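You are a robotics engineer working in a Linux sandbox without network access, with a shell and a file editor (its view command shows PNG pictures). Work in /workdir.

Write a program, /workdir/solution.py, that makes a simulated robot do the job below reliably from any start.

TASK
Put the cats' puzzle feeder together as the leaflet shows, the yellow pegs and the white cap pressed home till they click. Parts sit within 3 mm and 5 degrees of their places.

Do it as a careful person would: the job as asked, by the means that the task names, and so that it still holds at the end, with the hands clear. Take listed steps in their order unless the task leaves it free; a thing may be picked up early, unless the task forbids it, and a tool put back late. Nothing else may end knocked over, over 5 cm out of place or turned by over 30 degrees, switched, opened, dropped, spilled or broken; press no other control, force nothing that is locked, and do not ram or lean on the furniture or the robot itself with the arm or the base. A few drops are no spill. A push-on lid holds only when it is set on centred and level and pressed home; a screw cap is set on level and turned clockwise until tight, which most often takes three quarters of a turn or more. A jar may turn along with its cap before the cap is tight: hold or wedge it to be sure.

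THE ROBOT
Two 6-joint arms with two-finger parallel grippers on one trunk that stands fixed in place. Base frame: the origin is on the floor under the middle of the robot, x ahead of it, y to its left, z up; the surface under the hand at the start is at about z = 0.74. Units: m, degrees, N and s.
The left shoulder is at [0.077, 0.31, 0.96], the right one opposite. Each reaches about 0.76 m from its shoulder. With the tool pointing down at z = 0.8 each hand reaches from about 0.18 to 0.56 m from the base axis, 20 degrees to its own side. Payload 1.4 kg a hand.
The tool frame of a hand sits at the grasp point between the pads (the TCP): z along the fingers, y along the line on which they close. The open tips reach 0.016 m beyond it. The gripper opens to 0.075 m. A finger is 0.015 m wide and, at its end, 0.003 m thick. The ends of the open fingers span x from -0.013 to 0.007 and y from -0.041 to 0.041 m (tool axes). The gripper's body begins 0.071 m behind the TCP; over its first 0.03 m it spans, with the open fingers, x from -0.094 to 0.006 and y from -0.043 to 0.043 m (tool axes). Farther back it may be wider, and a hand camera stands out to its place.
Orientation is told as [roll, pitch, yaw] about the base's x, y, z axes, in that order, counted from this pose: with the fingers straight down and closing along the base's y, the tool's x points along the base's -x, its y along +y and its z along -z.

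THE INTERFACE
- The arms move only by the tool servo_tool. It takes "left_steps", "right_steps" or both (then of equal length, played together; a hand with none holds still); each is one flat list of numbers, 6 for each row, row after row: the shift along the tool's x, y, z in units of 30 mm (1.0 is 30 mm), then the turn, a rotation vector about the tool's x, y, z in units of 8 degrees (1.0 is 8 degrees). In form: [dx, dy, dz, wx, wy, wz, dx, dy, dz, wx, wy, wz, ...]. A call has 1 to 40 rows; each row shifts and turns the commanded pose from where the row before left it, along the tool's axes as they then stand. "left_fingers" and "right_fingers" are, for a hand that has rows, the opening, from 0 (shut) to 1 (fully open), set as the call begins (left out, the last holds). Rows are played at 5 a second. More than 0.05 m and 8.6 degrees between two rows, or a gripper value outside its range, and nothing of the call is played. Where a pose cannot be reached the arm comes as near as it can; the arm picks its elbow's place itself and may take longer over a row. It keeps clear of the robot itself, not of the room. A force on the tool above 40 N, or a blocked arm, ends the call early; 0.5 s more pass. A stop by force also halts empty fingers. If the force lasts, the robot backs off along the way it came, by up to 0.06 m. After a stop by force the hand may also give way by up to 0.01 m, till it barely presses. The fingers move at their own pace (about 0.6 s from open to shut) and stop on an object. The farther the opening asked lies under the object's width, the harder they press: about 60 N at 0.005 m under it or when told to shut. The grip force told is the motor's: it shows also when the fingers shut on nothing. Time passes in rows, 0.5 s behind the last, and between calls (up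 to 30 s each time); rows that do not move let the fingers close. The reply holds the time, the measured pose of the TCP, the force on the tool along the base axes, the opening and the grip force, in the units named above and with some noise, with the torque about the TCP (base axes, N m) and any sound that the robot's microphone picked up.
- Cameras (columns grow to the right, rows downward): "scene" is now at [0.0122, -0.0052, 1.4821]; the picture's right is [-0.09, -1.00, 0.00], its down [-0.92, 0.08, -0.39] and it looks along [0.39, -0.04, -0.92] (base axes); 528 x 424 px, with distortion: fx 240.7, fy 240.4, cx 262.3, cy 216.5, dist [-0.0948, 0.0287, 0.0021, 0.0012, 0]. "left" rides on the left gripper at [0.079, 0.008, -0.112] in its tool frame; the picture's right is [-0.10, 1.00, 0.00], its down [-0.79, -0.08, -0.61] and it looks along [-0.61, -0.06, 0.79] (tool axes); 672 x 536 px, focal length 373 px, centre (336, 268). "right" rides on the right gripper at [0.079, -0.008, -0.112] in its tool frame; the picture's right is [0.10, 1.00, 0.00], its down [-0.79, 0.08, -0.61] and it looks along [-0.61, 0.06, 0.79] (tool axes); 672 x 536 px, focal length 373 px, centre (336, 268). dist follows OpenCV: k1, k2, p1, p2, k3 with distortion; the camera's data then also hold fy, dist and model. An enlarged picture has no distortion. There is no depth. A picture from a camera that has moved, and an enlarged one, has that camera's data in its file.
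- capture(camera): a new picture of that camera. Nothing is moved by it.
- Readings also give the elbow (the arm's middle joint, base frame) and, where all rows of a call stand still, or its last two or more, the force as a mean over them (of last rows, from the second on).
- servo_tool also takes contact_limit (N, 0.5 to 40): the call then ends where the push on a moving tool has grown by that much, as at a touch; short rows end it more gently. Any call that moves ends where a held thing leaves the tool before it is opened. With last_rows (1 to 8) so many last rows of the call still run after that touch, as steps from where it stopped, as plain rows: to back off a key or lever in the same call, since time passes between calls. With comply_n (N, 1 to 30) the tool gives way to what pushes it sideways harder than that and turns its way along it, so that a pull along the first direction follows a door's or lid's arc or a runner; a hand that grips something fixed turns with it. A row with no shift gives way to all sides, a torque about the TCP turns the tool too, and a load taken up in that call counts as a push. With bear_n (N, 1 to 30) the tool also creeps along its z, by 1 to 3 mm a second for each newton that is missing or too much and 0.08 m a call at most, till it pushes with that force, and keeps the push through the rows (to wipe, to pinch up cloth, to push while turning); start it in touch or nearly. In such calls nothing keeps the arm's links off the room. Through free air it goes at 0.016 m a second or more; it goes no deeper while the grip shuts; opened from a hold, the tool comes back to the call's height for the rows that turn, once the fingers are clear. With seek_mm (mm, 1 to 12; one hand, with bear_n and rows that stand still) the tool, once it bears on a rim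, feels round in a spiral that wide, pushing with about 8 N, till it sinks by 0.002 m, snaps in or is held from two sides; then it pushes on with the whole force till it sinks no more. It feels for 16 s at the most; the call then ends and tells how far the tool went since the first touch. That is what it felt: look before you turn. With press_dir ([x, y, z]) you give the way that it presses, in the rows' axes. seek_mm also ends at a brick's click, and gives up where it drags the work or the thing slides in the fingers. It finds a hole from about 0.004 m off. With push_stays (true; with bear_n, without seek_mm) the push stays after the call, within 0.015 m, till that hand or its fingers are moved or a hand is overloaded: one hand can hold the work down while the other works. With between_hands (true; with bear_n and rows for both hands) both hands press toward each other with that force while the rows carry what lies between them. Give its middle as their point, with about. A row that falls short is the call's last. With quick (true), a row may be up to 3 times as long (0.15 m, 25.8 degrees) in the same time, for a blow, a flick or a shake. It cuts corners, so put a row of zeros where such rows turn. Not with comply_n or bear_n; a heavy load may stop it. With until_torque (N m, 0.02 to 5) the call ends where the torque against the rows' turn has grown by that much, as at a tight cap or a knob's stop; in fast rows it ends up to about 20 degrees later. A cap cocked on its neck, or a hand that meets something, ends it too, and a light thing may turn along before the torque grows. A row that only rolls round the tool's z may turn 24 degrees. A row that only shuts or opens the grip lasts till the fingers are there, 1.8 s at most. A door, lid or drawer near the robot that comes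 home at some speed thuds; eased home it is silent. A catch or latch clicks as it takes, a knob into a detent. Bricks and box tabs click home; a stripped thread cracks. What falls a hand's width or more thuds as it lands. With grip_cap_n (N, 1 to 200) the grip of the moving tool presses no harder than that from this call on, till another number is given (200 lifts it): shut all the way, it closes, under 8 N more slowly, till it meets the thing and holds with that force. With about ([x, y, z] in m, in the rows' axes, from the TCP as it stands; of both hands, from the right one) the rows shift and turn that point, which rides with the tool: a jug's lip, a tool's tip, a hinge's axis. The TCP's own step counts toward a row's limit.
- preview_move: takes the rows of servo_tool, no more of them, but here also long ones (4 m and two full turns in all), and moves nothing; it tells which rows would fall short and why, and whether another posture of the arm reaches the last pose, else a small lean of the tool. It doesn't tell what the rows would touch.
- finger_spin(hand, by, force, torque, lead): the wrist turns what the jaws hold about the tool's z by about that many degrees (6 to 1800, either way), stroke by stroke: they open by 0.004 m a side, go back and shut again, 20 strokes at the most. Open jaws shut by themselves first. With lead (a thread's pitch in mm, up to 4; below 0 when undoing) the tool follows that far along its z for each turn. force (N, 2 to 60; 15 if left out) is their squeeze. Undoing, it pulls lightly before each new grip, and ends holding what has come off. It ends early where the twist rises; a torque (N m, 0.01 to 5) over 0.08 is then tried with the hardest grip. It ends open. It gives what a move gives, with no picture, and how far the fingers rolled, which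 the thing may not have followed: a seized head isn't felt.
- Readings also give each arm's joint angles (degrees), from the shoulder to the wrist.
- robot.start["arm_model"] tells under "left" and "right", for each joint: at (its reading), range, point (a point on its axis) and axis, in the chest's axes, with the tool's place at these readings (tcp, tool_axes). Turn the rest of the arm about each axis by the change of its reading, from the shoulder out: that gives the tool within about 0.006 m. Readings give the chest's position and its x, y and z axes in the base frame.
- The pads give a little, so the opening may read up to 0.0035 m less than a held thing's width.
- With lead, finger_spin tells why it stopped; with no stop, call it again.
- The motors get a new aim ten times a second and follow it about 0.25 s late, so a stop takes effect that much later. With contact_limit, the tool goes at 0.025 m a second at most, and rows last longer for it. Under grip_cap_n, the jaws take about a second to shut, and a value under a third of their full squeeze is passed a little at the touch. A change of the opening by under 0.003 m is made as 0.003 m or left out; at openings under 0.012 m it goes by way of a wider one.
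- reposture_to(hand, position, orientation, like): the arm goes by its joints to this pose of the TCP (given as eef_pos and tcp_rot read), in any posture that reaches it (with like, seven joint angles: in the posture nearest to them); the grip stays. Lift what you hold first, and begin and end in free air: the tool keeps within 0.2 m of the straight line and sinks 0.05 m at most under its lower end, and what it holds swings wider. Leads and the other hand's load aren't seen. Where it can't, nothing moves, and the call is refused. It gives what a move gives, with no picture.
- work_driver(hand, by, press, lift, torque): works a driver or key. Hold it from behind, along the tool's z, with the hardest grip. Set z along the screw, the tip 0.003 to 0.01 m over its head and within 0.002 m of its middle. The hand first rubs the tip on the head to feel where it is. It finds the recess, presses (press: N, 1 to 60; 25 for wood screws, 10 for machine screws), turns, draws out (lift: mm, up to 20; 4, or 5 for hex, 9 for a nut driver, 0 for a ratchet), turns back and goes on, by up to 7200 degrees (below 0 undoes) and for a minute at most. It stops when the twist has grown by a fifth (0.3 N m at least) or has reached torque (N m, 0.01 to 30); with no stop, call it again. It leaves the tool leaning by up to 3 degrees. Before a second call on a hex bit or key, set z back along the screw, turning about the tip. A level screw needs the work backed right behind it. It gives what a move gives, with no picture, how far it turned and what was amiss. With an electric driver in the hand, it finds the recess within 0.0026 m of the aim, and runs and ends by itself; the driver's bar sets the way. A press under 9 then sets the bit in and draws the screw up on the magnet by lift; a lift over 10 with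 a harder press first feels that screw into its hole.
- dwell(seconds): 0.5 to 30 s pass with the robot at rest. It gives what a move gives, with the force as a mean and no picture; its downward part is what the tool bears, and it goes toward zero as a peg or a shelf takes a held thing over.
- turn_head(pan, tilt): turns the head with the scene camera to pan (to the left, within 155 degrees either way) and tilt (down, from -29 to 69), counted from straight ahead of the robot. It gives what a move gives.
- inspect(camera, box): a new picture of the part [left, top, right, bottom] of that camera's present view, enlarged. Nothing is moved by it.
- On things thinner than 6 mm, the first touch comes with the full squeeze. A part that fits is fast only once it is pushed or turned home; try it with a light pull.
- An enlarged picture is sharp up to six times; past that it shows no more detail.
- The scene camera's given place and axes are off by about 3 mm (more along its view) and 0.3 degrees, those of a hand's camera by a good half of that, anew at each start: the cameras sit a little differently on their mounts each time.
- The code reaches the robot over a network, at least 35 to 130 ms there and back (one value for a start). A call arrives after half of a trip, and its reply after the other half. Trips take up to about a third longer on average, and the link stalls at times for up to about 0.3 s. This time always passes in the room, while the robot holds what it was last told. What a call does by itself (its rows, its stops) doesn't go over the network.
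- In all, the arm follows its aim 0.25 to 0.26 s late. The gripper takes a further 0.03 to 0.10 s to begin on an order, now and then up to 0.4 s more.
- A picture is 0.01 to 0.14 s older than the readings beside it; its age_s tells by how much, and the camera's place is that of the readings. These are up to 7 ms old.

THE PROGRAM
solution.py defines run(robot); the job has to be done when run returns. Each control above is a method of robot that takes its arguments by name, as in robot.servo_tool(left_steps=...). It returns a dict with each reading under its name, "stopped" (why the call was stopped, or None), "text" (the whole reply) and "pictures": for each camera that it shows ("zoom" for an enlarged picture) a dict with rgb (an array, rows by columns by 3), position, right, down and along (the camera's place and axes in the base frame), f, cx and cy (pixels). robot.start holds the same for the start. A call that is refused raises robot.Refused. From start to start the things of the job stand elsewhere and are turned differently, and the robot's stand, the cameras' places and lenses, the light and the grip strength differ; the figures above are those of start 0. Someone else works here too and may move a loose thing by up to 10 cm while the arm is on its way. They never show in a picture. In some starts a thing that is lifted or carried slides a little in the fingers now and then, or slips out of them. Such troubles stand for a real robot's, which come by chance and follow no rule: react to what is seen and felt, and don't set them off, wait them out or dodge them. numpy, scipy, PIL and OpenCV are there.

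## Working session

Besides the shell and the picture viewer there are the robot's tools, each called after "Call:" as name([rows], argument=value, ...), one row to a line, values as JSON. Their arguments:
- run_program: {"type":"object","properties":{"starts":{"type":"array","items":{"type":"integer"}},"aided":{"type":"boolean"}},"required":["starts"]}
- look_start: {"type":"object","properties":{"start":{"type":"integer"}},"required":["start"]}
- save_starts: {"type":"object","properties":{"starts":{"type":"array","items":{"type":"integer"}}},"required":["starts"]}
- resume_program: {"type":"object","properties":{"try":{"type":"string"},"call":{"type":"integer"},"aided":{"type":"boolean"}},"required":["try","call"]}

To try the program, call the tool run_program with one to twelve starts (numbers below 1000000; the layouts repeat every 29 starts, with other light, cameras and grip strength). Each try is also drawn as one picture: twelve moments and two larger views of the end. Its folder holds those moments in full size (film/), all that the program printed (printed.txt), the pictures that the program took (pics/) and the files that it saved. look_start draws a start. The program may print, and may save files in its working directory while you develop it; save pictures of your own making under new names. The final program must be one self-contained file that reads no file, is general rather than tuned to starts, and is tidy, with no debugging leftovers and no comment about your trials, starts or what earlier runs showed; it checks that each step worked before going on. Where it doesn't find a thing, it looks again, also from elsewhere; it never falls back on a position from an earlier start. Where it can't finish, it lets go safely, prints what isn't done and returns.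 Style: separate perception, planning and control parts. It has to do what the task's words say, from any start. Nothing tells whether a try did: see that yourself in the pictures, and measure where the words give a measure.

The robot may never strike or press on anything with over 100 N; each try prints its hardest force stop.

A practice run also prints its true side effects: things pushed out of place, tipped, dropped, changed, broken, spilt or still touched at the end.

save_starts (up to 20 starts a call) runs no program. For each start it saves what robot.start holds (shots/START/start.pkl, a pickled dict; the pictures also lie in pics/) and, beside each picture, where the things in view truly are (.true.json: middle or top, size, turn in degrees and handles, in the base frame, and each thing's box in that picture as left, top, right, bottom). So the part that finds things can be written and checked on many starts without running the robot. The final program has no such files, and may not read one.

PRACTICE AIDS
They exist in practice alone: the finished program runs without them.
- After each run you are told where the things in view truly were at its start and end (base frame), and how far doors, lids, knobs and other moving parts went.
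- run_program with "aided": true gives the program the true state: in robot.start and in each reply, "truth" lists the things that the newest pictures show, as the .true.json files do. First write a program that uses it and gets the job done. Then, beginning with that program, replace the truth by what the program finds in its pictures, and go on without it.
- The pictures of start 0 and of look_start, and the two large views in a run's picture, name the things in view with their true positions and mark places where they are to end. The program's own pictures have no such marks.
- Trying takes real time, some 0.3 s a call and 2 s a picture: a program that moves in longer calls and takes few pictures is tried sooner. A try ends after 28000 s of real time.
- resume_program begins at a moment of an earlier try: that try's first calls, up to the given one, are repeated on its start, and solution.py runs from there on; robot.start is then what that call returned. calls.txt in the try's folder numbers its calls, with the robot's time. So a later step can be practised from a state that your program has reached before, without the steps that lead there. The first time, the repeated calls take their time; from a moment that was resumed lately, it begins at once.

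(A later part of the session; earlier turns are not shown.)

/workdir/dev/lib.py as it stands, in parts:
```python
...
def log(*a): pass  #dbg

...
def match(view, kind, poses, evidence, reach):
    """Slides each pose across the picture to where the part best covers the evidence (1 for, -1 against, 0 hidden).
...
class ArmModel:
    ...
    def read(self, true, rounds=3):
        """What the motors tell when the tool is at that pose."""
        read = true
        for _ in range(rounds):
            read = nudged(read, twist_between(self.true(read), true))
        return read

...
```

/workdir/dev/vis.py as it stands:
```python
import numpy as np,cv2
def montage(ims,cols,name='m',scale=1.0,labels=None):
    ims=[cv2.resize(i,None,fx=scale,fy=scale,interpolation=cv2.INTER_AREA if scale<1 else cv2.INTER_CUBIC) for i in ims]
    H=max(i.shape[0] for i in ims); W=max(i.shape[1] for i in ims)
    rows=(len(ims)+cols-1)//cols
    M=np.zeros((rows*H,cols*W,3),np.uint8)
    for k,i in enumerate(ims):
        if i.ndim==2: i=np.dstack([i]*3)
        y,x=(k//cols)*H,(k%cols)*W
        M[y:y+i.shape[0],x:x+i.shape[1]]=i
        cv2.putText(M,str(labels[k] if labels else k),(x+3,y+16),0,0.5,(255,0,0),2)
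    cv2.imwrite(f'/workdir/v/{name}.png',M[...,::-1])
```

Call:
run_program(starts=[3191,3193,3194,3196,3198,3199,3200,3201,3203,3204,3206,3208])

```text
start 3191: the program ran to its end; ended at 825 s after 807 calls; force stops 0; side effects: none; picture: runs/058_start3191/film.png
truly, at the start (base frame, m): puzzle board middle [0.45, 0.035, 0.773], turned -47.0 degrees; treat cup middle [0.274, 0.274, 0.758], turned -152.0 degrees; cup lid middle [0.397, 0.378, 0.759], turned -155.0 degrees; treat cup middle [0.517, 0.371, 0.764], turned 96.0 degrees; cup lid middle [0.487, 0.513, 0.754], turned -71.0 degrees; treat cup middle [0.613, 0.335, 0.764], turned -90.0 degrees; cup lid middle [0.59, 0.507, 0.754], turned -155.0 degrees; paw tunnel middle [0.572, -0.199, 0.77], turned -80.0 degrees; paddle spinner middle [0.522, -0.377, 0.76], turned -100.0 degrees; puzzle peg middle [0.369, -0.238, 0.747], turned 3.0 degrees; puzzle peg middle [0.652, -0.28, 0.753], turned -125.0 degrees; puzzle peg middle [0.519, -0.291, 0.753], turned -145.0 degrees; puzzle peg middle [0.61, -0.285, 0.753], turned -93.0 degrees; axle cap middle [0.372, -0.313, 0.749], turned 29.0 degrees; spinner board middle [0.541, -0.299, 0.75], turned -87.0 degrees; cup board middle [0.53, 0.375, 0.743], turned -90.0 degrees
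truly, at the end (base frame, m): puzzle board middle [0.45, 0.035, 0.773], turned -47.0 degrees; treat cup middle [0.429, 0.137, 0.77], turned -117.0 degrees; cup lid middle [0.429, 0.137, 0.795], turned 178.0 degrees; treat cup middle [0.491, 0.073, 0.77], turned 57.0 degrees; cup lid middle [0.491, 0.073, 0.795], turned -119.0 degrees; treat cup middle [0.552, 0.007, 0.77], turned -122.0 degrees; cup lid middle [0.551, 0.008, 0.795], turned 143.0 degrees; paw tunnel middle [0.347, 0.075, 0.784], turned -47.0 degrees; paddle spinner middle [0.483, -0.069, 0.78], turned -92.0 degrees; puzzle peg middle [0.412, -0.034, 0.783], turned 56.0 degrees; puzzle peg middle [0.415, 0.04, 0.783], turned -32.0 degrees; puzzle peg middle [0.45, 0.002, 0.783], turned -12.0 degrees; puzzle peg middle [0.377, 0.004, 0.783], turned 8.0 degrees; axle cap middle [0.483, -0.068, 0.805], turned 70.0 degrees
Setback: the cup doesn't sit right
Setback: the right fingers shut to 0.0000 m instead of 0.0160 m
Setback: the right arm was stopped: stopped in row 3 (right hand): the held thing left the tool; the commanded pose is now the measured one
The feeder is put together.

start 3193: the program ran to its end; ended at 712 s after 713 calls; force stops 0; side effects: none; picture: runs/058_start3193/film.png
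truly, at the start (base frame, m): puzzle board middle [0.434, 0.001, 0.773], turned -66.0 degrees; treat cup middle [0.457, 0.268, 0.764], turned -33.0 degrees; cup lid middle [0.349, 0.322, 0.754], turned 110.0 degrees; treat cup middle [0.53, 0.285, 0.764], turned -90.0 degrees; cup lid middle [0.501, 0.362, 0.76], turned 71.0 degrees; treat cup middle [0.613, 0.285, 0.764], turned -90.0 degrees; cup lid middle [0.6, 0.411, 0.759], turned 24.0 degrees; paw tunnel middle [0.614, -0.417, 0.773], turned -82.0 degrees; paddle spinner middle [0.485, -0.405, 0.76], turned -172.0 degrees; puzzle peg middle [0.388, -0.25, 0.747], turned -156.0 degrees; puzzle peg middle [0.5, -0.283, 0.777], turned 0.0 degrees; puzzle peg middle [0.558, -0.392, 0.753], turned 153.0 degrees; puzzle peg middle [0.579, -0.308, 0.753], turned 80.0 degrees; axle cap middle [0.283, -0.367, 0.749], turned 23.0 degrees; spinner board middle [0.53, -0.335, 0.75], turned -90.0 degrees; cup board middle [0.53, 0.325, 0.743], turned -90.0 degrees
truly, at the end (base frame, m): puzzle board middle [0.408, 0.013, 0.773], turned -49.0 degrees; treat cup middle [0.449, 0.05, 0.77], turned -55.0 degrees; cup lid middle [0.509, -0.017, 0.795], turned 70.0 degrees; treat cup middle [0.389, 0.117, 0.77], turned -116.0 degrees; cup lid middle [0.448, 0.051, 0.795], turned 28.0 degrees; treat cup middle [0.51, -0.018, 0.77], turned -142.0 degrees; cup lid middle [0.388, 0.116, 0.795], turned -120.0 degrees; paw tunnel middle [0.306, 0.056, 0.784], turned -49.0 degrees; paddle spinner middle [0.438, -0.091, 0.78], turned -94.0 degrees; puzzle peg middle [0.369, -0.054, 0.783], turned 147.0 degrees; puzzle peg middle [0.408, -0.019, 0.783], turned 46.0 degrees; puzzle peg middle [0.373, 0.02, 0.783], turned -53.0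 degrees; puzzle peg middle [0.334, -0.015, 0.783], turned -93.0 degrees; axle cap middle [0.438, -0.091, 0.805], turned 112.0 degrees
Setback: the right fingers shut to 0.0000 m instead of 0.0160 m
The feeder is put together.

start 3194: the program ran to its end; ended at 844 s after 820 calls; force stops 0; side effects: none; picture: runs/058_start3194/film.png
truly, at the start (base frame, m): puzzle board middle [0.508, 0.083, 0.773], turned -52.0 degrees; treat cup middle [0.247, 0.261, 0.758], turned 166.0 degrees; cup lid middle [0.4, 0.384, 0.76], turned -166.0 degrees; cup lid middle [0.532, 0.465, 0.758], turned -35.0 degrees; cup lid middle [0.634, 0.44, 0.76], turned 141.0 degrees; paw tunnel middle [0.564, -0.151, 0.768], turned 176.0 degrees; paddle spinner middle [0.515, -0.32, 0.76], turned -45.0 degrees; puzzle peg middle [0.348, -0.232, 0.748], turned 155.0 degrees; puzzle peg middle [0.689, -0.31, 0.747], turned -177.0 degrees; puzzle peg middle [0.424, -0.434, 0.748], turned -96.0 degrees; puzzle peg middle [0.66, -0.256, 0.752], turned 46.0 degrees; axle cap middle [0.306, -0.323, 0.749], turned -24.0 degrees; spinner board middle [0.53, -0.285, 0.75], turned -90.0 degrees; cup board middle [0.53, 0.375, 0.743], turned -90.0 degrees
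truly, at the end (base frame, m): puzzle board middle [0.402, 0.041, 0.773], turned -6.0 degrees; treat cup middle [0.318, 0.106, 0.77], turned 91.0 degrees; cup lid middle [0.497, 0.088, 0.795], turned 67.0 degrees; treat cup middle [0.497, 0.087, 0.77], turned -92.0 degrees; cup lid middle [0.409, 0.096, 0.795], turned -120.0 degrees; treat cup middle [0.409, 0.096, 0.77], turned -124.0 degrees; cup lid middle [0.317, 0.106, 0.795], turned 16.0 degrees; paw tunnel middle [0.297, 0.005, 0.784], turned 174.0 degrees; paddle spinner middle [0.495, -0.015, 0.78], turned -52.0 degrees; puzzle peg middle [0.423, 0.017, 0.783], turned -35.0 degrees; puzzle peg middle [0.371, 0.023, 0.783], turned 149.0 degrees; puzzle peg middle [0.418, -0.035, 0.783], turned -68.0 degrees; puzzle peg middle [0.366, -0.029, 0.783], turned -121.0 degrees; axle cap middle [0.494, -0.015, 0.805], turned 137.0 degrees
Setback: the left hand doesn't see the cup where it was
The feeder is put together.

start 3196: the program ran to its end; ended at 781 s after 733 calls; force stops 2, the hardest at 40 N; side effects: none; picture: runs/058_start3196/film.png
truly, at the start (base frame, m): puzzle board middle [0.517, 0.111, 0.773], turned 165.0 degrees; treat cup middle [0.276, 0.286, 0.758], turned -146.0 degrees; cup lid middle [0.33, 0.476, 0.754], turned 58.0 degrees; treat cup middle [0.48, 0.357, 0.764], turned 67.0 degrees; cup lid middle [0.485, 0.45, 0.76], turned 138.0 degrees; treat cup middle [0.551, 0.338, 0.764], turned -98.0 degrees; cup lid middle [0.565, 0.462, 0.76], turned -84.0 degrees; paw tunnel middle [0.61, -0.32, 0.777], turned -90.0 degrees; paddle spinner middle [0.526, -0.34, 0.76], turned -171.0 degrees; puzzle peg middle [0.422, -0.197, 0.753], turned 37.0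 degrees; puzzle peg middle [0.516, -0.206, 0.753], turned -86.0 degrees; puzzle peg middle [0.527, -0.27, 0.753], turned -126.0 degrees; puzzle peg middle [0.641, -0.404, 0.747], turned -81.0 degrees; axle cap middle [0.435, -0.32, 0.755], turned 0.0 degrees; cup board middle [0.474, 0.389, 0.743], turned -98.0 degrees; spinner board middle [0.53, -0.285, 0.75], turned -90.0 degrees
truly, at the end (base frame, m): puzzle board middle [0.373, 0.023, 0.773], turned 124.0 degrees; treat cup middle [0.276, 0.067, 0.77], turned -153.0 degrees; cup lid middle [0.378, -0.082, 0.795], turned -15.0 degrees; treat cup middle [0.377, -0.082, 0.77], turned 18.0 degrees; cup lid middle [0.327, -0.007, 0.795], turned 63.0 degrees; treat cup middle [0.328, -0.008, 0.77], turned -145.0 degrees; cup lid middle [0.275, 0.068, 0.795], turned 97.0 degrees; paw tunnel middle [0.468, -0.033, 0.784], turned -56.0 degrees; paddle spinner middle [0.356, 0.13, 0.78], turned -101.0 degrees; puzzle peg middle [0.45, 0.041, 0.783], turned -39.0 degrees; puzzle peg middle [0.377, 0.056, 0.783], turned -8.0 degrees; puzzle peg middle [0.407, 0.013, 0.783], turned 10.0 degrees; puzzle peg middle [0.421, 0.085, 0.783], turned 98.0 degrees; axle cap middle [0.356, 0.13, 0.805], turned 111.0 degrees; cup board middle [0.474, 0.389, 0.743], turned -98.0 degrees
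The feeder is put together.

start 3198: the program ran to its end; ended at 797 s after 753 calls; force stops 0; side effects: none; picture: runs/058_start3198/film.png
truly, at the start (base frame, m): puzzle board middle [0.448, -0.028, 0.773], turned -64.0 degrees; treat cup middle [0.455, 0.322, 0.764], turned -72.0 degrees; cup lid middle [0.329, 0.362, 0.754], turned -18.0 degrees; treat cup middle [0.471, 0.472, 0.758], turned 55.0 degrees; cup lid middle [0.54, 0.336, 0.76], turned -75.0 degrees; treat cup middle [0.618, 0.328, 0.764], turned 154.0 degrees; cup lid middle [0.626, 0.42, 0.758], turned 166.0 degrees; paw tunnel middle [0.61, -0.37, 0.777], turned -90.0 degrees; paddle spinner middle [0.518, -0.382, 0.76], turned 20.0 degrees; puzzle peg middle [0.446, -0.332, 0.753], turned 126.0 degrees; puzzle peg middle [0.625, -0.204, 0.748], turned -102.0 degrees; puzzle peg middle [0.575, -0.314, 0.753], turned -110.0 degrees; puzzle peg middle [0.581, -0.223, 0.748], turned -116.0 degrees; axle cap middle [0.435, -0.37, 0.755], turned 0.0 degrees; spinner board middle [0.53, -0.335, 0.75], turned -90.0 degrees; cup board middle [0.53, 0.325, 0.743], turned -90.0 degrees
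truly, at the end (base frame, m): puzzle board middle [0.427, 0.026, 0.773], turned -46.0 degrees; treat cup middle [0.467, 0.063, 0.77], turned -110.0 degrees; cup lid middle [0.467, 0.064, 0.795], turned -60.0 degrees; treat cup middle [0.404, 0.129, 0.77], turned 10.0 degrees; cup lid middle [0.53, 0.0, 0.795], turned -108.0 degrees; treat cup middle [0.53, -0.002, 0.77], turned 124.0 degrees; cup lid middle [0.403, 0.13, 0.795], turned 160.0 degrees; paw tunnel middle [0.322, 0.064, 0.784], turned -46.0 degrees; paddle spinner middle [0.462, -0.076, 0.78], turned 89.0 degrees; puzzle peg middle [0.427, -0.007, 0.783], turned -179.0 degrees; puzzle peg middle [0.391, 0.03, 0.783], turned 11.0 degrees; puzzle peg middle [0.354, -0.006, 0.783], turned -21.0 degrees; puzzle peg middle [0.39, -0.043, 0.783], turned -176.0 degrees; axle cap middle [0.462, -0.077, 0.805], turned 44.0 degrees
Setback: the cup can't be seated as it is held
Setback: the peg slipped out
The feeder is put together.

start 3199: the program ran to its end; ended at 815 s after 750 calls; force stops 0; side effects: none; picture: runs/058_start3199/film.png
truly, at the start (base frame, m): puzzle board middle [0.435, -0.048, 0.773], turned 99.0 degrees; treat cup middle [0.432, 0.226, 0.764], turned -87.0 degrees; cup lid middle [0.441, 0.391, 0.754], turned -82.0 degrees; treat cup middle [0.529, 0.409, 0.758], turned -98.0 degrees; cup lid middle [0.507, 0.254, 0.76], turned -135.0 degrees; treat cup middle [0.598, 0.234, 0.764], turned -87.0 degrees; cup lid middle [0.594, 0.316, 0.76], turned -87.0 degrees; paw tunnel middle [0.702, -0.389, 0.768], turned 99.0 degrees; paddle spinner middle [0.521, -0.468, 0.76], turned 169.0 degrees; puzzle peg middle [0.39, -0.334, 0.747], turned 179.0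 degrees; puzzle peg middle [0.678, -0.454, 0.749], turned -83.0 degrees; puzzle peg middle [0.554, -0.39, 0.753], turned -36.0 degrees; puzzle peg middle [0.664, -0.326, 0.752], turned 61.0 degrees; axle cap middle [0.435, -0.42, 0.755], turned 0.0 degrees; cup board middle [0.513, 0.27, 0.743], turned -87.0 degrees; spinner board middle [0.53, -0.385, 0.75], turned -90.0 degrees
truly, at the end (base frame, m): puzzle board middle [0.374, -0.038, 0.773], turned 105.0 degrees; treat cup middle [0.297, 0.035, 0.77], turned -123.0 degrees; cup lid middle [0.323, -0.052, 0.795], turned -155.0 degrees; treat cup middle [0.322, -0.052, 0.77], turned -169.0 degrees; cup lid middle [0.345, -0.14, 0.795], turned -145.0 degrees; treat cup middle [0.346, -0.139, 0.77], turned -119.0 degrees; cup lid middle [0.296, 0.035, 0.795], turned -160.0 degrees; paw tunnel middle [0.447, -0.121, 0.784], turned 105.0 degrees; paddle spinner middle [0.393, 0.068, 0.78], turned -120.0 degrees; puzzle peg middle [0.403, -0.059, 0.783], turned 143.0 degrees; puzzle peg middle [0.439, 0.005, 0.783], turned 76.0 degrees; puzzle peg middle [0.453, -0.045, 0.783], turned 19.0 degrees; puzzle peg middle [0.389, -0.009, 0.783], turned -29.0 degrees; axle cap middle [0.393, 0.069, 0.805], turned 137.0 degrees
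The feeder is put together.

start 3200: the program ran to its end; ended at 1049 s after 941 calls; force stops 0; side effects: none; picture: runs/058_start3200/film.png
truly, at the start (base frame, m): puzzle board middle [0.481, -0.133, 0.773], turned 161.0 degrees; treat cup middle [0.474, 0.162, 0.764], turned -100.0 degrees; cup lid middle [0.35, 0.215, 0.754], turned -43.0 degrees; treat cup middle [0.58, 0.185, 0.764], turned -90.0 degrees; cup lid middle [0.539, 0.358, 0.754], turned -31.0 degrees; treat cup middle [0.663, 0.185, 0.764], turned -90.0 degrees; cup lid middle [0.574, 0.265, 0.76], turned -7.0 degrees; paw tunnel middle [0.705, -0.561, 0.768], turned -153.0 degrees; paddle spinner middle [0.565, -0.47, 0.76], turned -45.0 degrees; puzzle peg middle [0.416, -0.387, 0.747], turned -154.0 degrees; puzzle peg middle [0.691, -0.41, 0.753], turned 94.0 degrees; puzzle peg middle [0.644, -0.414, 0.765], turned -179.0 degrees; puzzle peg middle [0.722, -0.365, 0.747], turned 6.0 degrees; axle cap middle [0.417, -0.477, 0.749], turned -139.0 degrees; cup board middle [0.58, 0.225, 0.743], turned -90.0 degrees; spinner board middle [0.58, -0.435, 0.75], turned -90.0 degrees
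truly, at the end (base frame, m): puzzle board middle [0.356, -0.034, 0.773], turned 97.0 degrees; treat cup middle [0.312, -0.129, 0.77], turned -130.0 degrees; cup lid middle [0.311, -0.129, 0.795], turned -71.0 degrees; treat cup middle [0.302, -0.041, 0.77], turned -137.0 degrees; cup lid middle [0.303, -0.04, 0.795], turned -94.0 degrees; treat cup middle [0.29, 0.049, 0.77], turned 143.0 degrees; cup lid middle [0.289, 0.05, 0.795], turned -62.0 degrees; paw tunnel middle [0.416, -0.128, 0.784], turned -83.0 degrees; paddle spinner middle [0.39, 0.068, 0.78], turned -38.0 degrees; puzzle peg middle [0.433, -0.053, 0.783], turned -8.0 degrees; puzzle peg middle [0.375, -0.008, 0.783], turned 96.0 degrees; puzzle peg middle [0.382, -0.059, 0.783], turned -167.0 degrees; puzzle peg middle [0.427, -0.001, 0.783], turned 160.0 degrees; axle cap middle [0.39, 0.069, 0.805], turned -93.0 degrees
The feeder is put together.

start 3201: the program ran to its end; ended at 1105 s after 987 calls; force stops 3, the hardest at 44 N; side effects: none; picture: runs/058_start3201/film.png
truly, at the start (base frame, m): puzzle board middle [0.599, -0.142, 0.773], turned -70.0 degrees; treat cup middle [0.468, 0.132, 0.762], turned -161.0 degrees; cup lid middle [0.466, 0.255, 0.76], turned -124.0 degrees; treat cup middle [0.58, 0.185, 0.764], turned -90.0 degrees; cup lid middle [0.58, 0.267, 0.76], turned -90.0 degrees; treat cup middle [0.663, 0.185, 0.764], turned -90.0 degrees; cup lid middle [0.676, 0.318, 0.758], turned -47.0 degrees; paw tunnel middle [0.697, -0.53, 0.767], turned -146.0 degrees; paddle spinner middle [0.565, -0.47, 0.76], turned -45.0 degrees; puzzle peg middle [0.41, -0.389, 0.747], turned 166.0 degrees; puzzle peg middle [0.466, -0.531, 0.752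], turned -158.0 degrees; puzzle peg middle [0.577, -0.357, 0.753], turned -96.0 degrees; puzzle peg middle [0.528, -0.322, 0.748], turned 110.0 degrees; axle cap middle [0.485, -0.47, 0.755], turned 0.0 degrees; cup board middle [0.58, 0.225, 0.743], turned -90.0 degrees
truly, at the end (base frame, m): puzzle board middle [0.34, -0.064, 0.773], turned -88.0 degrees; treat cup middle [0.399, -0.153, 0.77], turned 167.0 degrees; cup lid middle [0.399, -0.152, 0.795], turned -166.0 degrees; treat cup middle [0.395, -0.061, 0.77], turned -129.0 degrees; cup lid middle [0.395, -0.06, 0.795], turned -132.0 degrees; treat cup middle [0.392, 0.027, 0.77], turned -176.0 degrees; cup lid middle [0.391, 0.028, 0.795], turned -137.0 degrees; paw tunnel middle [0.287, 0.034, 0.784], turned -87.0 degrees; paddle spinner middle [0.298, -0.164, 0.78], turned 48.0 degrees; puzzle peg middle [0.267, -0.091, 0.783], turned -132.0 degrees; puzzle peg middle [0.317, -0.037, 0.783], turned -44.0 degrees; puzzle peg middle [0.265, -0.04, 0.783], turned -91.0 degrees; puzzle peg middle [0.319, -0.089, 0.783], turned 21.0 degrees; axle cap middle [0.298, -0.164, 0.805], turned 53.0 degrees
Setback: the cap hasn't clicked
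The feeder is put together.

start 3203: the program ran to its end; ended at 800 s after 795 calls; force stops 1, the hardest at 40 N; side effects: none; picture: runs/058_start3203/film.png
truly, at the start (base frame, m): puzzle board middle [0.434, 0.07, 0.773], turned -19.0 degrees; treat cup middle [0.39, 0.264, 0.758], turned -81.0 degrees; cup lid middle [0.273, 0.347, 0.754], turned 131.0 degrees; treat cup middle [0.541, 0.355, 0.764], turned 27.0 degrees; cup lid middle [0.541, 0.451, 0.76], turned -120.0 degrees; treat cup middle [0.613, 0.335, 0.764], turned -90.0 degrees; cup lid middle [0.613, 0.417, 0.76], turned -90.0 degrees; paw tunnel middle [0.617, -0.395, 0.767], turned 163.0 degrees; paddle spinner middle [0.522, -0.286, 0.76], turned -114.0 degrees; puzzle peg middle [0.442, -0.287, 0.753], turned 38.0 degrees; puzzle peg middle [0.671, -0.263, 0.747], turned 2.0 degrees; puzzle peg middle [0.586, -0.208, 0.753], turned -89.0 degrees; puzzle peg middle [0.448, -0.357, 0.753], turned -64.0 degrees; axle cap middle [0.435, -0.32, 0.755], turned 0.0 degrees; cup board middle [0.53, 0.375, 0.743], turned -90.0 degrees; spinner board middle [0.53, -0.285, 0.75], turned -90.0 degrees
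truly, at the end (base frame, m): puzzle board middle [0.422, 0.061, 0.773], turned -25.0 degrees; treat cup middle [0.527, 0.073, 0.77], turned -102.0 degrees; cup lid middle [0.445, 0.111, 0.795], turned 40.0 degrees; treat cup middle [0.444, 0.111, 0.77], turned -12.0 degrees; cup lid middle [0.526, 0.073, 0.795], turned -137.0 degrees; treat cup middle [0.364, 0.149, 0.77], turned -130.0 degrees; cup lid middle [0.364, 0.15, 0.795], turned -30.0 degrees; paw tunnel middle [0.311, 0.06, 0.784], turned 155.0 degrees; paddle spinner middle [0.491, -0.022, 0.78], turned -70.0 degrees; puzzle peg middle [0.434, 0.031, 0.783], turned -51.0 degrees; puzzle peg middle [0.387, 0.053, 0.783], turned -18.0 degrees; puzzle peg middle [0.365, 0.006, 0.783], turned 29.0 degrees; puzzle peg middle [0.413, -0.016, 0.783], turned -30.0 degrees; axle cap middle [0.492, -0.022, 0.805], turned 84.0 degrees
The feeder is put together.

start 3204: the program ran to its end; ended at 801 s after 771 calls; force stops 0; side effects: none; picture: runs/058_start3204/film.png
truly, at the start (base frame, m): puzzle board middle [0.499, 0.04, 0.773], turned -24.0 degrees; treat cup middle [0.267, 0.262, 0.758], turned 126.0 degrees; cup lid middle [0.387, 0.492, 0.754], turned 3.0 degrees; treat cup middle [0.603, 0.418, 0.764], turned 96.0 degrees; cup lid middle [0.453, 0.423, 0.76], turned -179.0 degrees; treat cup middle [0.625, 0.344, 0.764], turned 72.0 degrees; cup lid middle [0.51, 0.515, 0.754], turned -55.0 degrees; paw tunnel middle [0.61, -0.325, 0.777], turned -90.0 degrees; paddle spinner middle [0.509, -0.368, 0.76], turned -125.0 degrees; puzzle peg middle [0.413, -0.253, 0.753], turned -3.0 degrees; puzzle peg middle [0.515, -0.208, 0.753], turned 96.0 degrees; puzzle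 peg middle [0.422, -0.341, 0.753], turned 67.0 degrees; puzzle peg middle [0.613, -0.276, 0.754], turned -113.0 degrees; axle cap middle [0.368, -0.328, 0.749], turned 68.0 degrees; cup board middle [0.536, 0.361, 0.743], turned -86.0 degrees; spinner board middle [0.53, -0.289, 0.75], turned -90.0 degrees
truly, at the end (base frame, m): puzzle board middle [0.414, 0.036, 0.773], turned -52.0 degrees; treat cup middle [0.456, 0.07, 0.77], turned 167.0 degrees; cup lid middle [0.513, 0.001, 0.795], turned -25.0 degrees; treat cup middle [0.514, 0.0, 0.77], turned 88.0 degrees; cup lid middle [0.456, 0.07, 0.795], turned 129.0 degrees; treat cup middle [0.4, 0.141, 0.77], turned 65.0 degrees; cup lid middle [0.399, 0.141, 0.795], turned -105.0 degrees; paw tunnel middle [0.314, 0.085, 0.784], turned -52.0 degrees; paddle spinner middle [0.438, -0.069, 0.78], turned -97.0 degrees; puzzle peg middle [0.38, 0.044, 0.783], turned -130.0 degrees; puzzle peg middle [0.371, -0.029, 0.783], turned -140.0 degrees; puzzle peg middle [0.412, 0.004, 0.783], turned -26.0 degrees; puzzle peg middle [0.338, 0.013, 0.783], turned -106.0 degrees; axle cap middle [0.439, -0.069, 0.805], turned 103.0 degrees
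Setback: the fingers have landed on something beside the peg
The feeder is put together.

start 3206: the program ran to its end; ended at 821 s after 774 calls; force stops 0; side effects: none; picture: runs/058_start3206/film.png
truly, at the start (base frame, m): puzzle board middle [0.468, 0.069, 0.773], turned 10.0 degrees; treat cup middle [0.354, 0.287, 0.758], turned -146.0 degrees; cup lid middle [0.303, 0.427, 0.754], turned -167.0 degrees; treat cup middle [0.485, 0.398, 0.764], turned 8.0 degrees; cup lid middle [0.46, 0.514, 0.754], turned 105.0 degrees; cup lid middle [0.587, 0.414, 0.76], turned 36.0 degrees; paw tunnel middle [0.657, -0.194, 0.77], turned -4.0 degrees; paddle spinner middle [0.508, -0.349, 0.76], turned -120.0 degrees; puzzle peg middle [0.342, -0.235, 0.747], turned 104.0 degrees; puzzle peg middle [0.604, -0.171, 0.747], turned -120.0 degrees; puzzle peg middle [0.652, -0.366, 0.753], turned 93.0 degrees; puzzle peg middle [0.495, -0.175, 0.748], turned -94.0 degrees; axle cap middle [0.323, -0.312, 0.749], turned 167.0 degrees; cup board middle [0.53, 0.375, 0.743], turned -90.0 degrees; spinner board middle [0.53, -0.285, 0.75], turned -90.0 degrees
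truly, at the end (base frame, m): puzzle board middle [0.401, 0.054, 0.773], turned -3.0 degrees; treat cup middle [0.494, 0.103, 0.77], turned -174.0 degrees; cup lid middle [0.404, 0.108, 0.795], turned 125.0 degrees; treat cup middle [0.405, 0.108, 0.77], turned -41.0 degrees; cup lid middle [0.493, 0.103, 0.795], turned 41.0 degrees; treat cup middle [0.315, 0.113, 0.77], turned -153.0 degrees; cup lid middle [0.314, 0.114, 0.795], turned -29.0 degrees; paw tunnel middle [0.299, 0.011, 0.784], turned -3.0 degrees; paddle spinner middle [0.496, 0.002, 0.78], turned -48.0 degrees; puzzle peg middle [0.421, -0.022, 0.783], turned -88.0 degrees; puzzle peg middle [0.369, -0.019, 0.783], turned 51.0 degrees; puzzle peg middle [0.372, 0.033, 0.783], turned -118.0 degrees; puzzle peg middle [0.424, 0.03, 0.783], turned 76.0 degrees; axle cap middle [0.496, 0.002, 0.805], turned -61.0 degrees
Setback: the lid has moved
The feeder is put together.

start 3208: the program ran to its end; ended at 846 s after 818 calls; force stops 0; side effects: none; picture: runs/058_start3208/film.png
truly, at the start (base frame, m): puzzle board middle [0.444, 0.036, 0.773], turned 85.0 degrees; treat cup middle [0.36, 0.284, 0.758], turned -11.0 degrees; cup lid middle [0.411, 0.378, 0.76], turned 145.0 degrees; treat cup middle [0.508, 0.295, 0.764], turned -110.0 degrees; cup lid middle [0.511, 0.466, 0.754], turned -71.0 degrees; treat cup middle [0.616, 0.295, 0.764], turned -89.0 degrees; cup lid middle [0.596, 0.369, 0.76], turned 171.0 degrees; paw tunnel middle [0.712, -0.445, 0.768], turned 67.0 degrees; paddle spinner middle [0.521, -0.401, 0.76], turned 31.0 degrees; puzzle peg middle [0.371, -0.317, 0.747], turned 136.0 degrees; puzzle peg middle [0.525, -0.241, 0.747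], turned 98.0 degrees; puzzle peg middle [0.578, -0.242, 0.747], turned 102.0 degrees; puzzle peg middle [0.605, -0.265, 0.753], turned 94.0 degrees; axle cap middle [0.445, -0.378, 0.755], turned 0.0 degrees; spinner board middle [0.541, -0.343, 0.75], turned -90.0 degrees; cup board middle [0.532, 0.333, 0.743], turned -89.0 degrees
truly, at the end (base frame, m): puzzle board middle [0.351, -0.009, 0.773], turned 110.0 degrees; treat cup middle [0.329, -0.113, 0.77], turned -67.0 degrees; cup lid middle [0.328, -0.113, 0.795], turned 18.0 degrees; treat cup middle [0.3, -0.026, 0.77], turned -171.0 degrees; cup lid middle [0.3, -0.026, 0.795], turned -164.0 degrees; treat cup middle [0.27, 0.057, 0.77], turned -177.0 degrees; cup lid middle [0.269, 0.057, 0.795], turned 74.0 degrees; paw tunnel middle [0.431, -0.087, 0.784], turned 110.0 degrees; paddle spinner middle [0.362, 0.099, 0.78], turned 64.0 degrees; puzzle peg middle [0.431, -0.01, 0.783], turned 174.0 degrees; puzzle peg middle [0.382, -0.028, 0.783], turned -128.0 degrees; puzzle peg middle [0.413, 0.039, 0.783], turned -115.0 degrees; puzzle peg middle [0.364, 0.022, 0.783], turned 96.0 degrees; axle cap middle [0.362, 0.099, 0.805], turned 140.0 degrees
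Setback: the lid has moved
The feeder is put together.
```

```bash
cd /workdir && for s in 3191 3198 3193; do echo == $s; grep -B9 -A2 "SETBACK" runs/058_start$s/log.txt | grep -v "go r\|SURVEY\|eased\|learn\|let go\|  board " | cut -c1-165; done
```

```text
== 3191
80   held cup [0.3 -0.0 -0.3 | 0.0 0.1 0.1] score 0.92
81   slid [0.7 0.1 -13.2]
82   HEMMED 60.50 45.40
87   check cup [-3.2 1.9 2.4] turn 0.52 score 0.16
87 finish cup [-3.2 1.9 2.4] 0.16
87 SETBACK the cup doesn't sit right
--
618 PICK peg [598.7 -279.3 753.7] t 89.76 merit -1.89 right r0.54 tilt20 spin1 lean0 m16 el53 (0, 0, -9, 0, 9, 0, 13, -70, 0) w16+3 scoop4
621   part peg [-0.5 -1.7 -0.2] turn 0.92 score 0.99
624   check peg [-0.4 -0.5 -1.2] turn 0.45 score 0.95
627   reached r [1.1 -1.2 6.1 | -0.3 -0.4 0.2] along -6.07
628 SETBACK the right fingers shut to 0.0000 m instead of 0.0160 m
--
645   check peg [0.6 1.8 -1.4] turn 1.02 score 0.91
646   near [0.4 5.4 11.2]
647   near [0.7 4.4 6.2]
648   press 5 6 False z 26.89
648   down [3.7 2.6 2.0]
649     ! ['stopped in row 3 (right hand): the held thing left the tool; the commanded pose is now the measured one'] stopped in row 3 (right hand): the held thing l
649 SETBACK the right arm was stopped: stopped in row 3 (right hand): the held thing left the tool; the commanded pose is now the measured one
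== 3198
133   press 4 5 False z 51.11
135   held cup [0.5 0.0 -0.5 | -0.1 0.5 -0.3] score 0.92
136 landed cup foot-entry [-1.2 0.9 -4.1] miss [-4.0 2.5 0.0] tilt 0.57
137   press 8 8 False z 50.74
139   held cup [0.0 -0.0 -0.0 | -0.1 0.1 -0.3] score 0.91
140   slid [-1.5 1.1 -2.2]
141 SETBACK the cup can't be seated as it is held
152   held cup [-0.3 0.0 0.3 | -0.0 -0.3 -0.1] score 0.94
155   press 2 3 False z 29.87
--
438     go l [-1.1 -0.3 -0.5 | -0.2 -0.1 -0.1] w 29.80
439     go l [1.1 0.6 0.4 | -0.1 -0.1 0.1] w 29.80
439   reached l [2.2 -0.4 -0.9 | -0.3 -0.2 0.0] along 2.08
440   grip 13.40
446   held peg [-2.0 -0.2 3.1 | 0.0 -3.7 -0.2] score 0.91
449   held peg [-0.3 -0.0 0.5 | -0.1 0.3 0.1] score 0.91
451     ! ['stopped in row 3 (left hand): the held thing left the tool; the commanded pose is now the measured one'] stopped in row 3 (left hand): the held thing lef
451 SETBACK the peg slipped out
== 3193
547 PICK peg [582.5 -309.1 753.6] t 90.74 merit -1.43 right r0.51 tilt14 spin-4 lean-1 m19 el59 (0, 0, -9, 0, 9, 0, 10, 105, 0) w16+6 scoop-6
549   part peg [0.2 1.9 1.7] turn 0.67 score 0.98
551   check peg [0.6 1.6 -0.2] turn 0.37 score 0.94
554   reached r [2.3 2.9 6.4 | 0.6 -1.7 0.0] along -6.43
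555 SETBACK the right fingers shut to 0.0000 m instead of 0.0160 m
```

```bash
cd /workdir && for f in $(grep -l HEMMED runs/04[1-9]*/log.txt runs/05*/log.txt); do grep -B3 -A4 HEMMED $f | grep -E "HEMMED|slid|after|SETBACK|finish|let go" | cut -c1-100 | sed "s|^|$(echo $f | cut -c6-18) |"; done | head -60; grep -E "^(7[0-9]|8[0-9]|9[0-9]) " runs/058_start3191/log.txt | cut -c1-150 | sed -n 6,30p; sed -n 80,86p runs/058_start3191/calls.txt; python3 dev/lk.py 058_start3191 80 87
```

```text
041_start2005 607   let go z 19.60
041_start2005 609   HEMMED 75.00 72.80
041_start2005 610   let go z 69.56
042_start2013 602   let go z 18.03
042_start2013 604   HEMMED 75.00 73.00
042_start2013 605   let go z 67.97
042_start2014 600   let go z 18.15
042_start2014 602   HEMMED 75.00 73.10
042_start2014 603   let go z 66.74
042_start2018 642   let go z 18.72
042_start2018 644   HEMMED 75.00 73.20
042_start2018 645   let go z 66.90
042_start2023 684   let go z 17.01
042_start2023 686   HEMMED 75.00 72.90
042_start2023 687   let go z 65.83
042_start2025 555   let go z 19.04
042_start2025 557   HEMMED 75.00 73.00
042_start2025 558   let go z 69.79
058_start3191 81   slid [0.7 0.1 -13.2]
058_start3191 82   HEMMED 60.50 45.40
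058_start3191 83   let go z 41.89
058_start3191 87 finish cup [-3.2 1.9 2.4] 0.16
76   board [-0.3 0.3 -0.3 | -0.0 0.1 0.1] share 0.86
76 landed cup foot-entry [0.3 0.4 -12.8] miss [-16.3 10.0 0.0] tilt 0.26
77   press 8 8 False z 40.94
78   eased z 42.72
80   held cup [0.3 -0.0 -0.3 | 0.0 0.1 0.1] score 0.92
81   board [-0.3 -1.3 0.4 | -0.0 -0.0 -0.1] share 0.85
81   slid [0.7 0.1 -13.2]
82   HEMMED 60.50 45.40
83   let go z 41.89
86   board [0.5 0.2 0.2 | 0.0 0.0 -0.1] share 0.41
87   check cup [-3.2 1.9 2.4] turn 0.52 score 0.16
87 finish cup [-3.2 1.9 2.4] 0.16
87 SETBACK the cup doesn't sit right
88   let go z 79.85
98 SURVEY real 172 cpu 24 sim 104 [440.0 36.3] -47.02 seated 0 loose 13 trays 4
98 PICK in place -0.06 left
80 86.0 s inspect
81 86.2 s capture
82 92.0 s servo_tool
83 93.1 s servo_tool
84 94.5 s servo_tool
85 94.5 s capture
86 94.6 s capture
```

View /workdir/v/m.png

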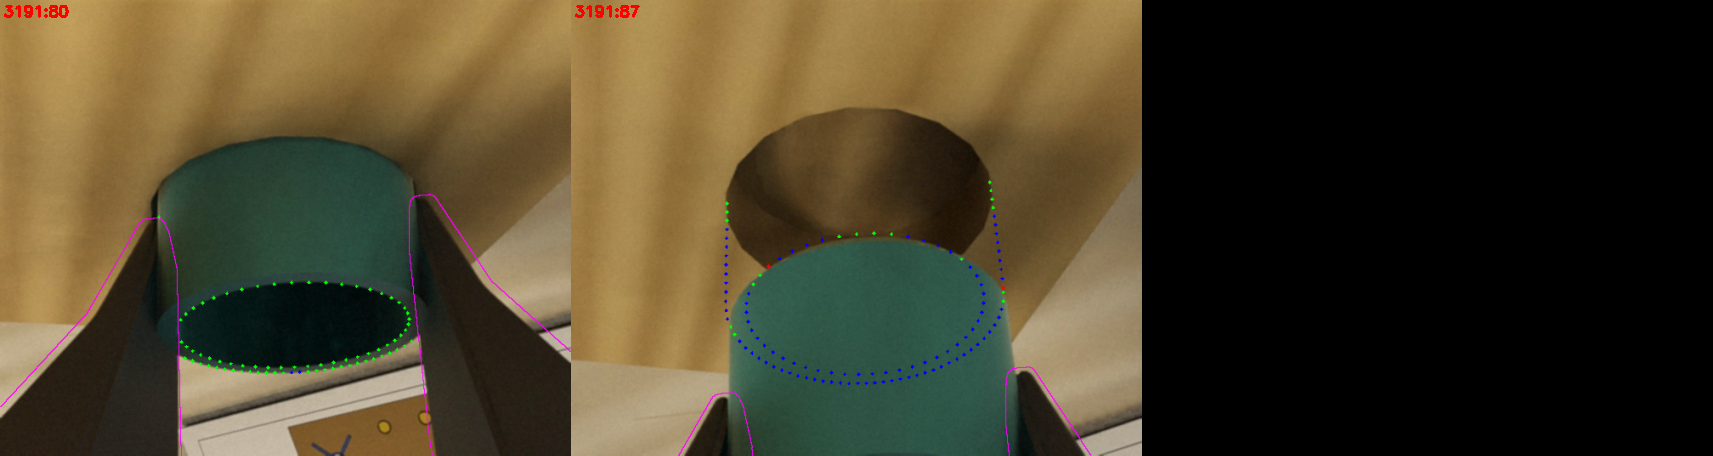

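```bash
cd /workdir && python3 - <<'E'
import glob,re,numpy as np
D=[]
for d in sorted(glob.glob('runs/058_*')+glob.glob('runs/052_*')+glob.glob('runs/048_*')):
    t={int(l.split()[0]):float(l.split()[1]) for l in open(d+'/calls.txt') if l[0].isdigit()}
    L=open(d+'/log.txt').read().split('\n')
    for i,l in enumerate(L):
        m=re.match(r'(\d+)   let go z (\S+)',l)
        if m:
            n=int(m[1]); D.append((round(t[n]-t[n-1],1),d[5:],n,m[2],L[i-1][:60]))
print(np.percentile([x[0] for x in D],[5,50,90,99]))
for x in sorted(D)[-8:]: print(x)
E
grep -h -A1 "landed cup" runs/058_*/log.txt runs/052_*/log.txt| grep "press 8" | awk '{print int($NF)}' | sort -n | uniq -c | tr '\n' ' '; grep -E "^(5[0-9]|6[0-9]|7[0-5]) " runs/058_start3191/log.txt | grep -v "go l" | cut -c1-150
```

```text
[1.1   1.2   1.4   1.613]
(1.7, '048_start2158', 710, '67.50', '709   after True [2.2 0.3 -9.0 | 0.2 -0.0 0.5] [0, 0, -5] r ')
(1.7, '048_start2158', 945, '59.25', '944   board [-0.4 -0.4 0.0 | -0.1 0.0 -0.1] share 0.74')
(1.7, '048_start2186', 711, '70.96', '710   after True [0.8 -2.6 -8.1 | -0.0 0.2 -0.1] [0, 1, 2] r')
(1.7, '058_start3191', 204, '43.02', '203   slid [-1.3 0.6 -12.2]')
(1.7, '058_start3194', 86, '88.29', "85 SETBACK the left hand doesn't see the cup where it was")
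(1.7, '058_start3200', 730, '30.99', '729   eased z 30.38')
(1.9, '052_start2920', 725, '56.80', '724   slid [0.2 -0.6 -38.9]')
(2.5, '052_start2910', 733, '31.02', '732   eased z 31.12')
      2 40      22 41      34 42       8 43       1 44       2 50       4 51       3 52       1 53 50   part cup [4.7 -9.0 -2.0] turn 0.10 score 1.02
50   learn True [4.7 -9.0 -2.0] sigma [4.6 4.6 4.2] chi 4.67
53   check cup [-0.0 -1.0 0.3] turn 0.17 score 0.97
55   reached l [-0.8 1.2 -3.9 | 0.1 -0.3 0.1] along 3.95
56   grip 44.80
60   held cup [-0.8 -0.1 1.5 | -0.0 -0.5 -0.2] score 0.97
60 ONWARD Seating -0.56 left r0.56 tilt30 spin4 lean2 m23 el68 [537.2 10.1 782.5]
65   held cup [-0.2 -0.1 0.3 | -0.2 0.2 -0.2] score 0.95
66   board [1.2 -0.4 -1.2 | 0.1 0.0 0.0] share 0.87
69   held cup [0.3 0.1 -0.3 | -0.1 0.1 0.1] score 0.92
70   board [-0.2 -0.2 0.0 | 0.0 -0.0 0.0] share 0.83
73   press 4 5 False z 42.17
75   held cup [0.6 -0.0 -0.8 | 0.0 0.2 0.1] score 0.93
```

```bash
cd /workdir && grep -n "def let_go" -B2 -A12 src/h_control.py && grep -n "let_go" src/*.py && grep -n "^RELEASE\|^OPEN" src/*.py
```

```text
161-            raise Setback(f"the {self.side} fingers shut to {self.width:.4f} m instead of {width:.4f} m")
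162-
163:    def let_go(self):
164-        """Opens the fingers a little; in a gap less far, so that they don't jam in it."""
165-        self.held, wanted = None, min(self.width + RELEASE, OPEN)
166-        self.stay(2, wanted)
167-        if self.width < wanted - 0.0015:
168-            log('  HEMMED', wanted * 1000, self.width * 1000)  #dbg
169-            self.stay(2, self.width - 0.005)
170-
171-    def lower_and_let_go(self):
172-        """Lowers the held part straight down till it touches, and leaves it there."""
173-        height = max(self.load.skin()[:, 2].min() - TABLE, 0)
174-        with suppress(Stopped):
175-            self.play(raised(self.read, -np.arange(0, height + 0.006, 0.004)), contact_limit=12)
src/h_control.py:163:    def let_go(self):
src/h_control.py:171:    def lower_and_let_go(self):
src/h_control.py:176:        self.let_go()
src/h_control.py:339:    arm.let_go()
src/h_control.py:377:        empty.let_go()
src/h_control.py:516:        arm.let_go()
src/h_control.py:537:    arm.let_go()
src/h_control.py:685:                        arm.let_go()
src/h_control.py:689:                arm.lower_and_let_go()
src/b_robot.py:14:OPEN = 0.075
src/g_planning.py:11:RELEASE = 0.016  # by how much the fingers open to let go
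```

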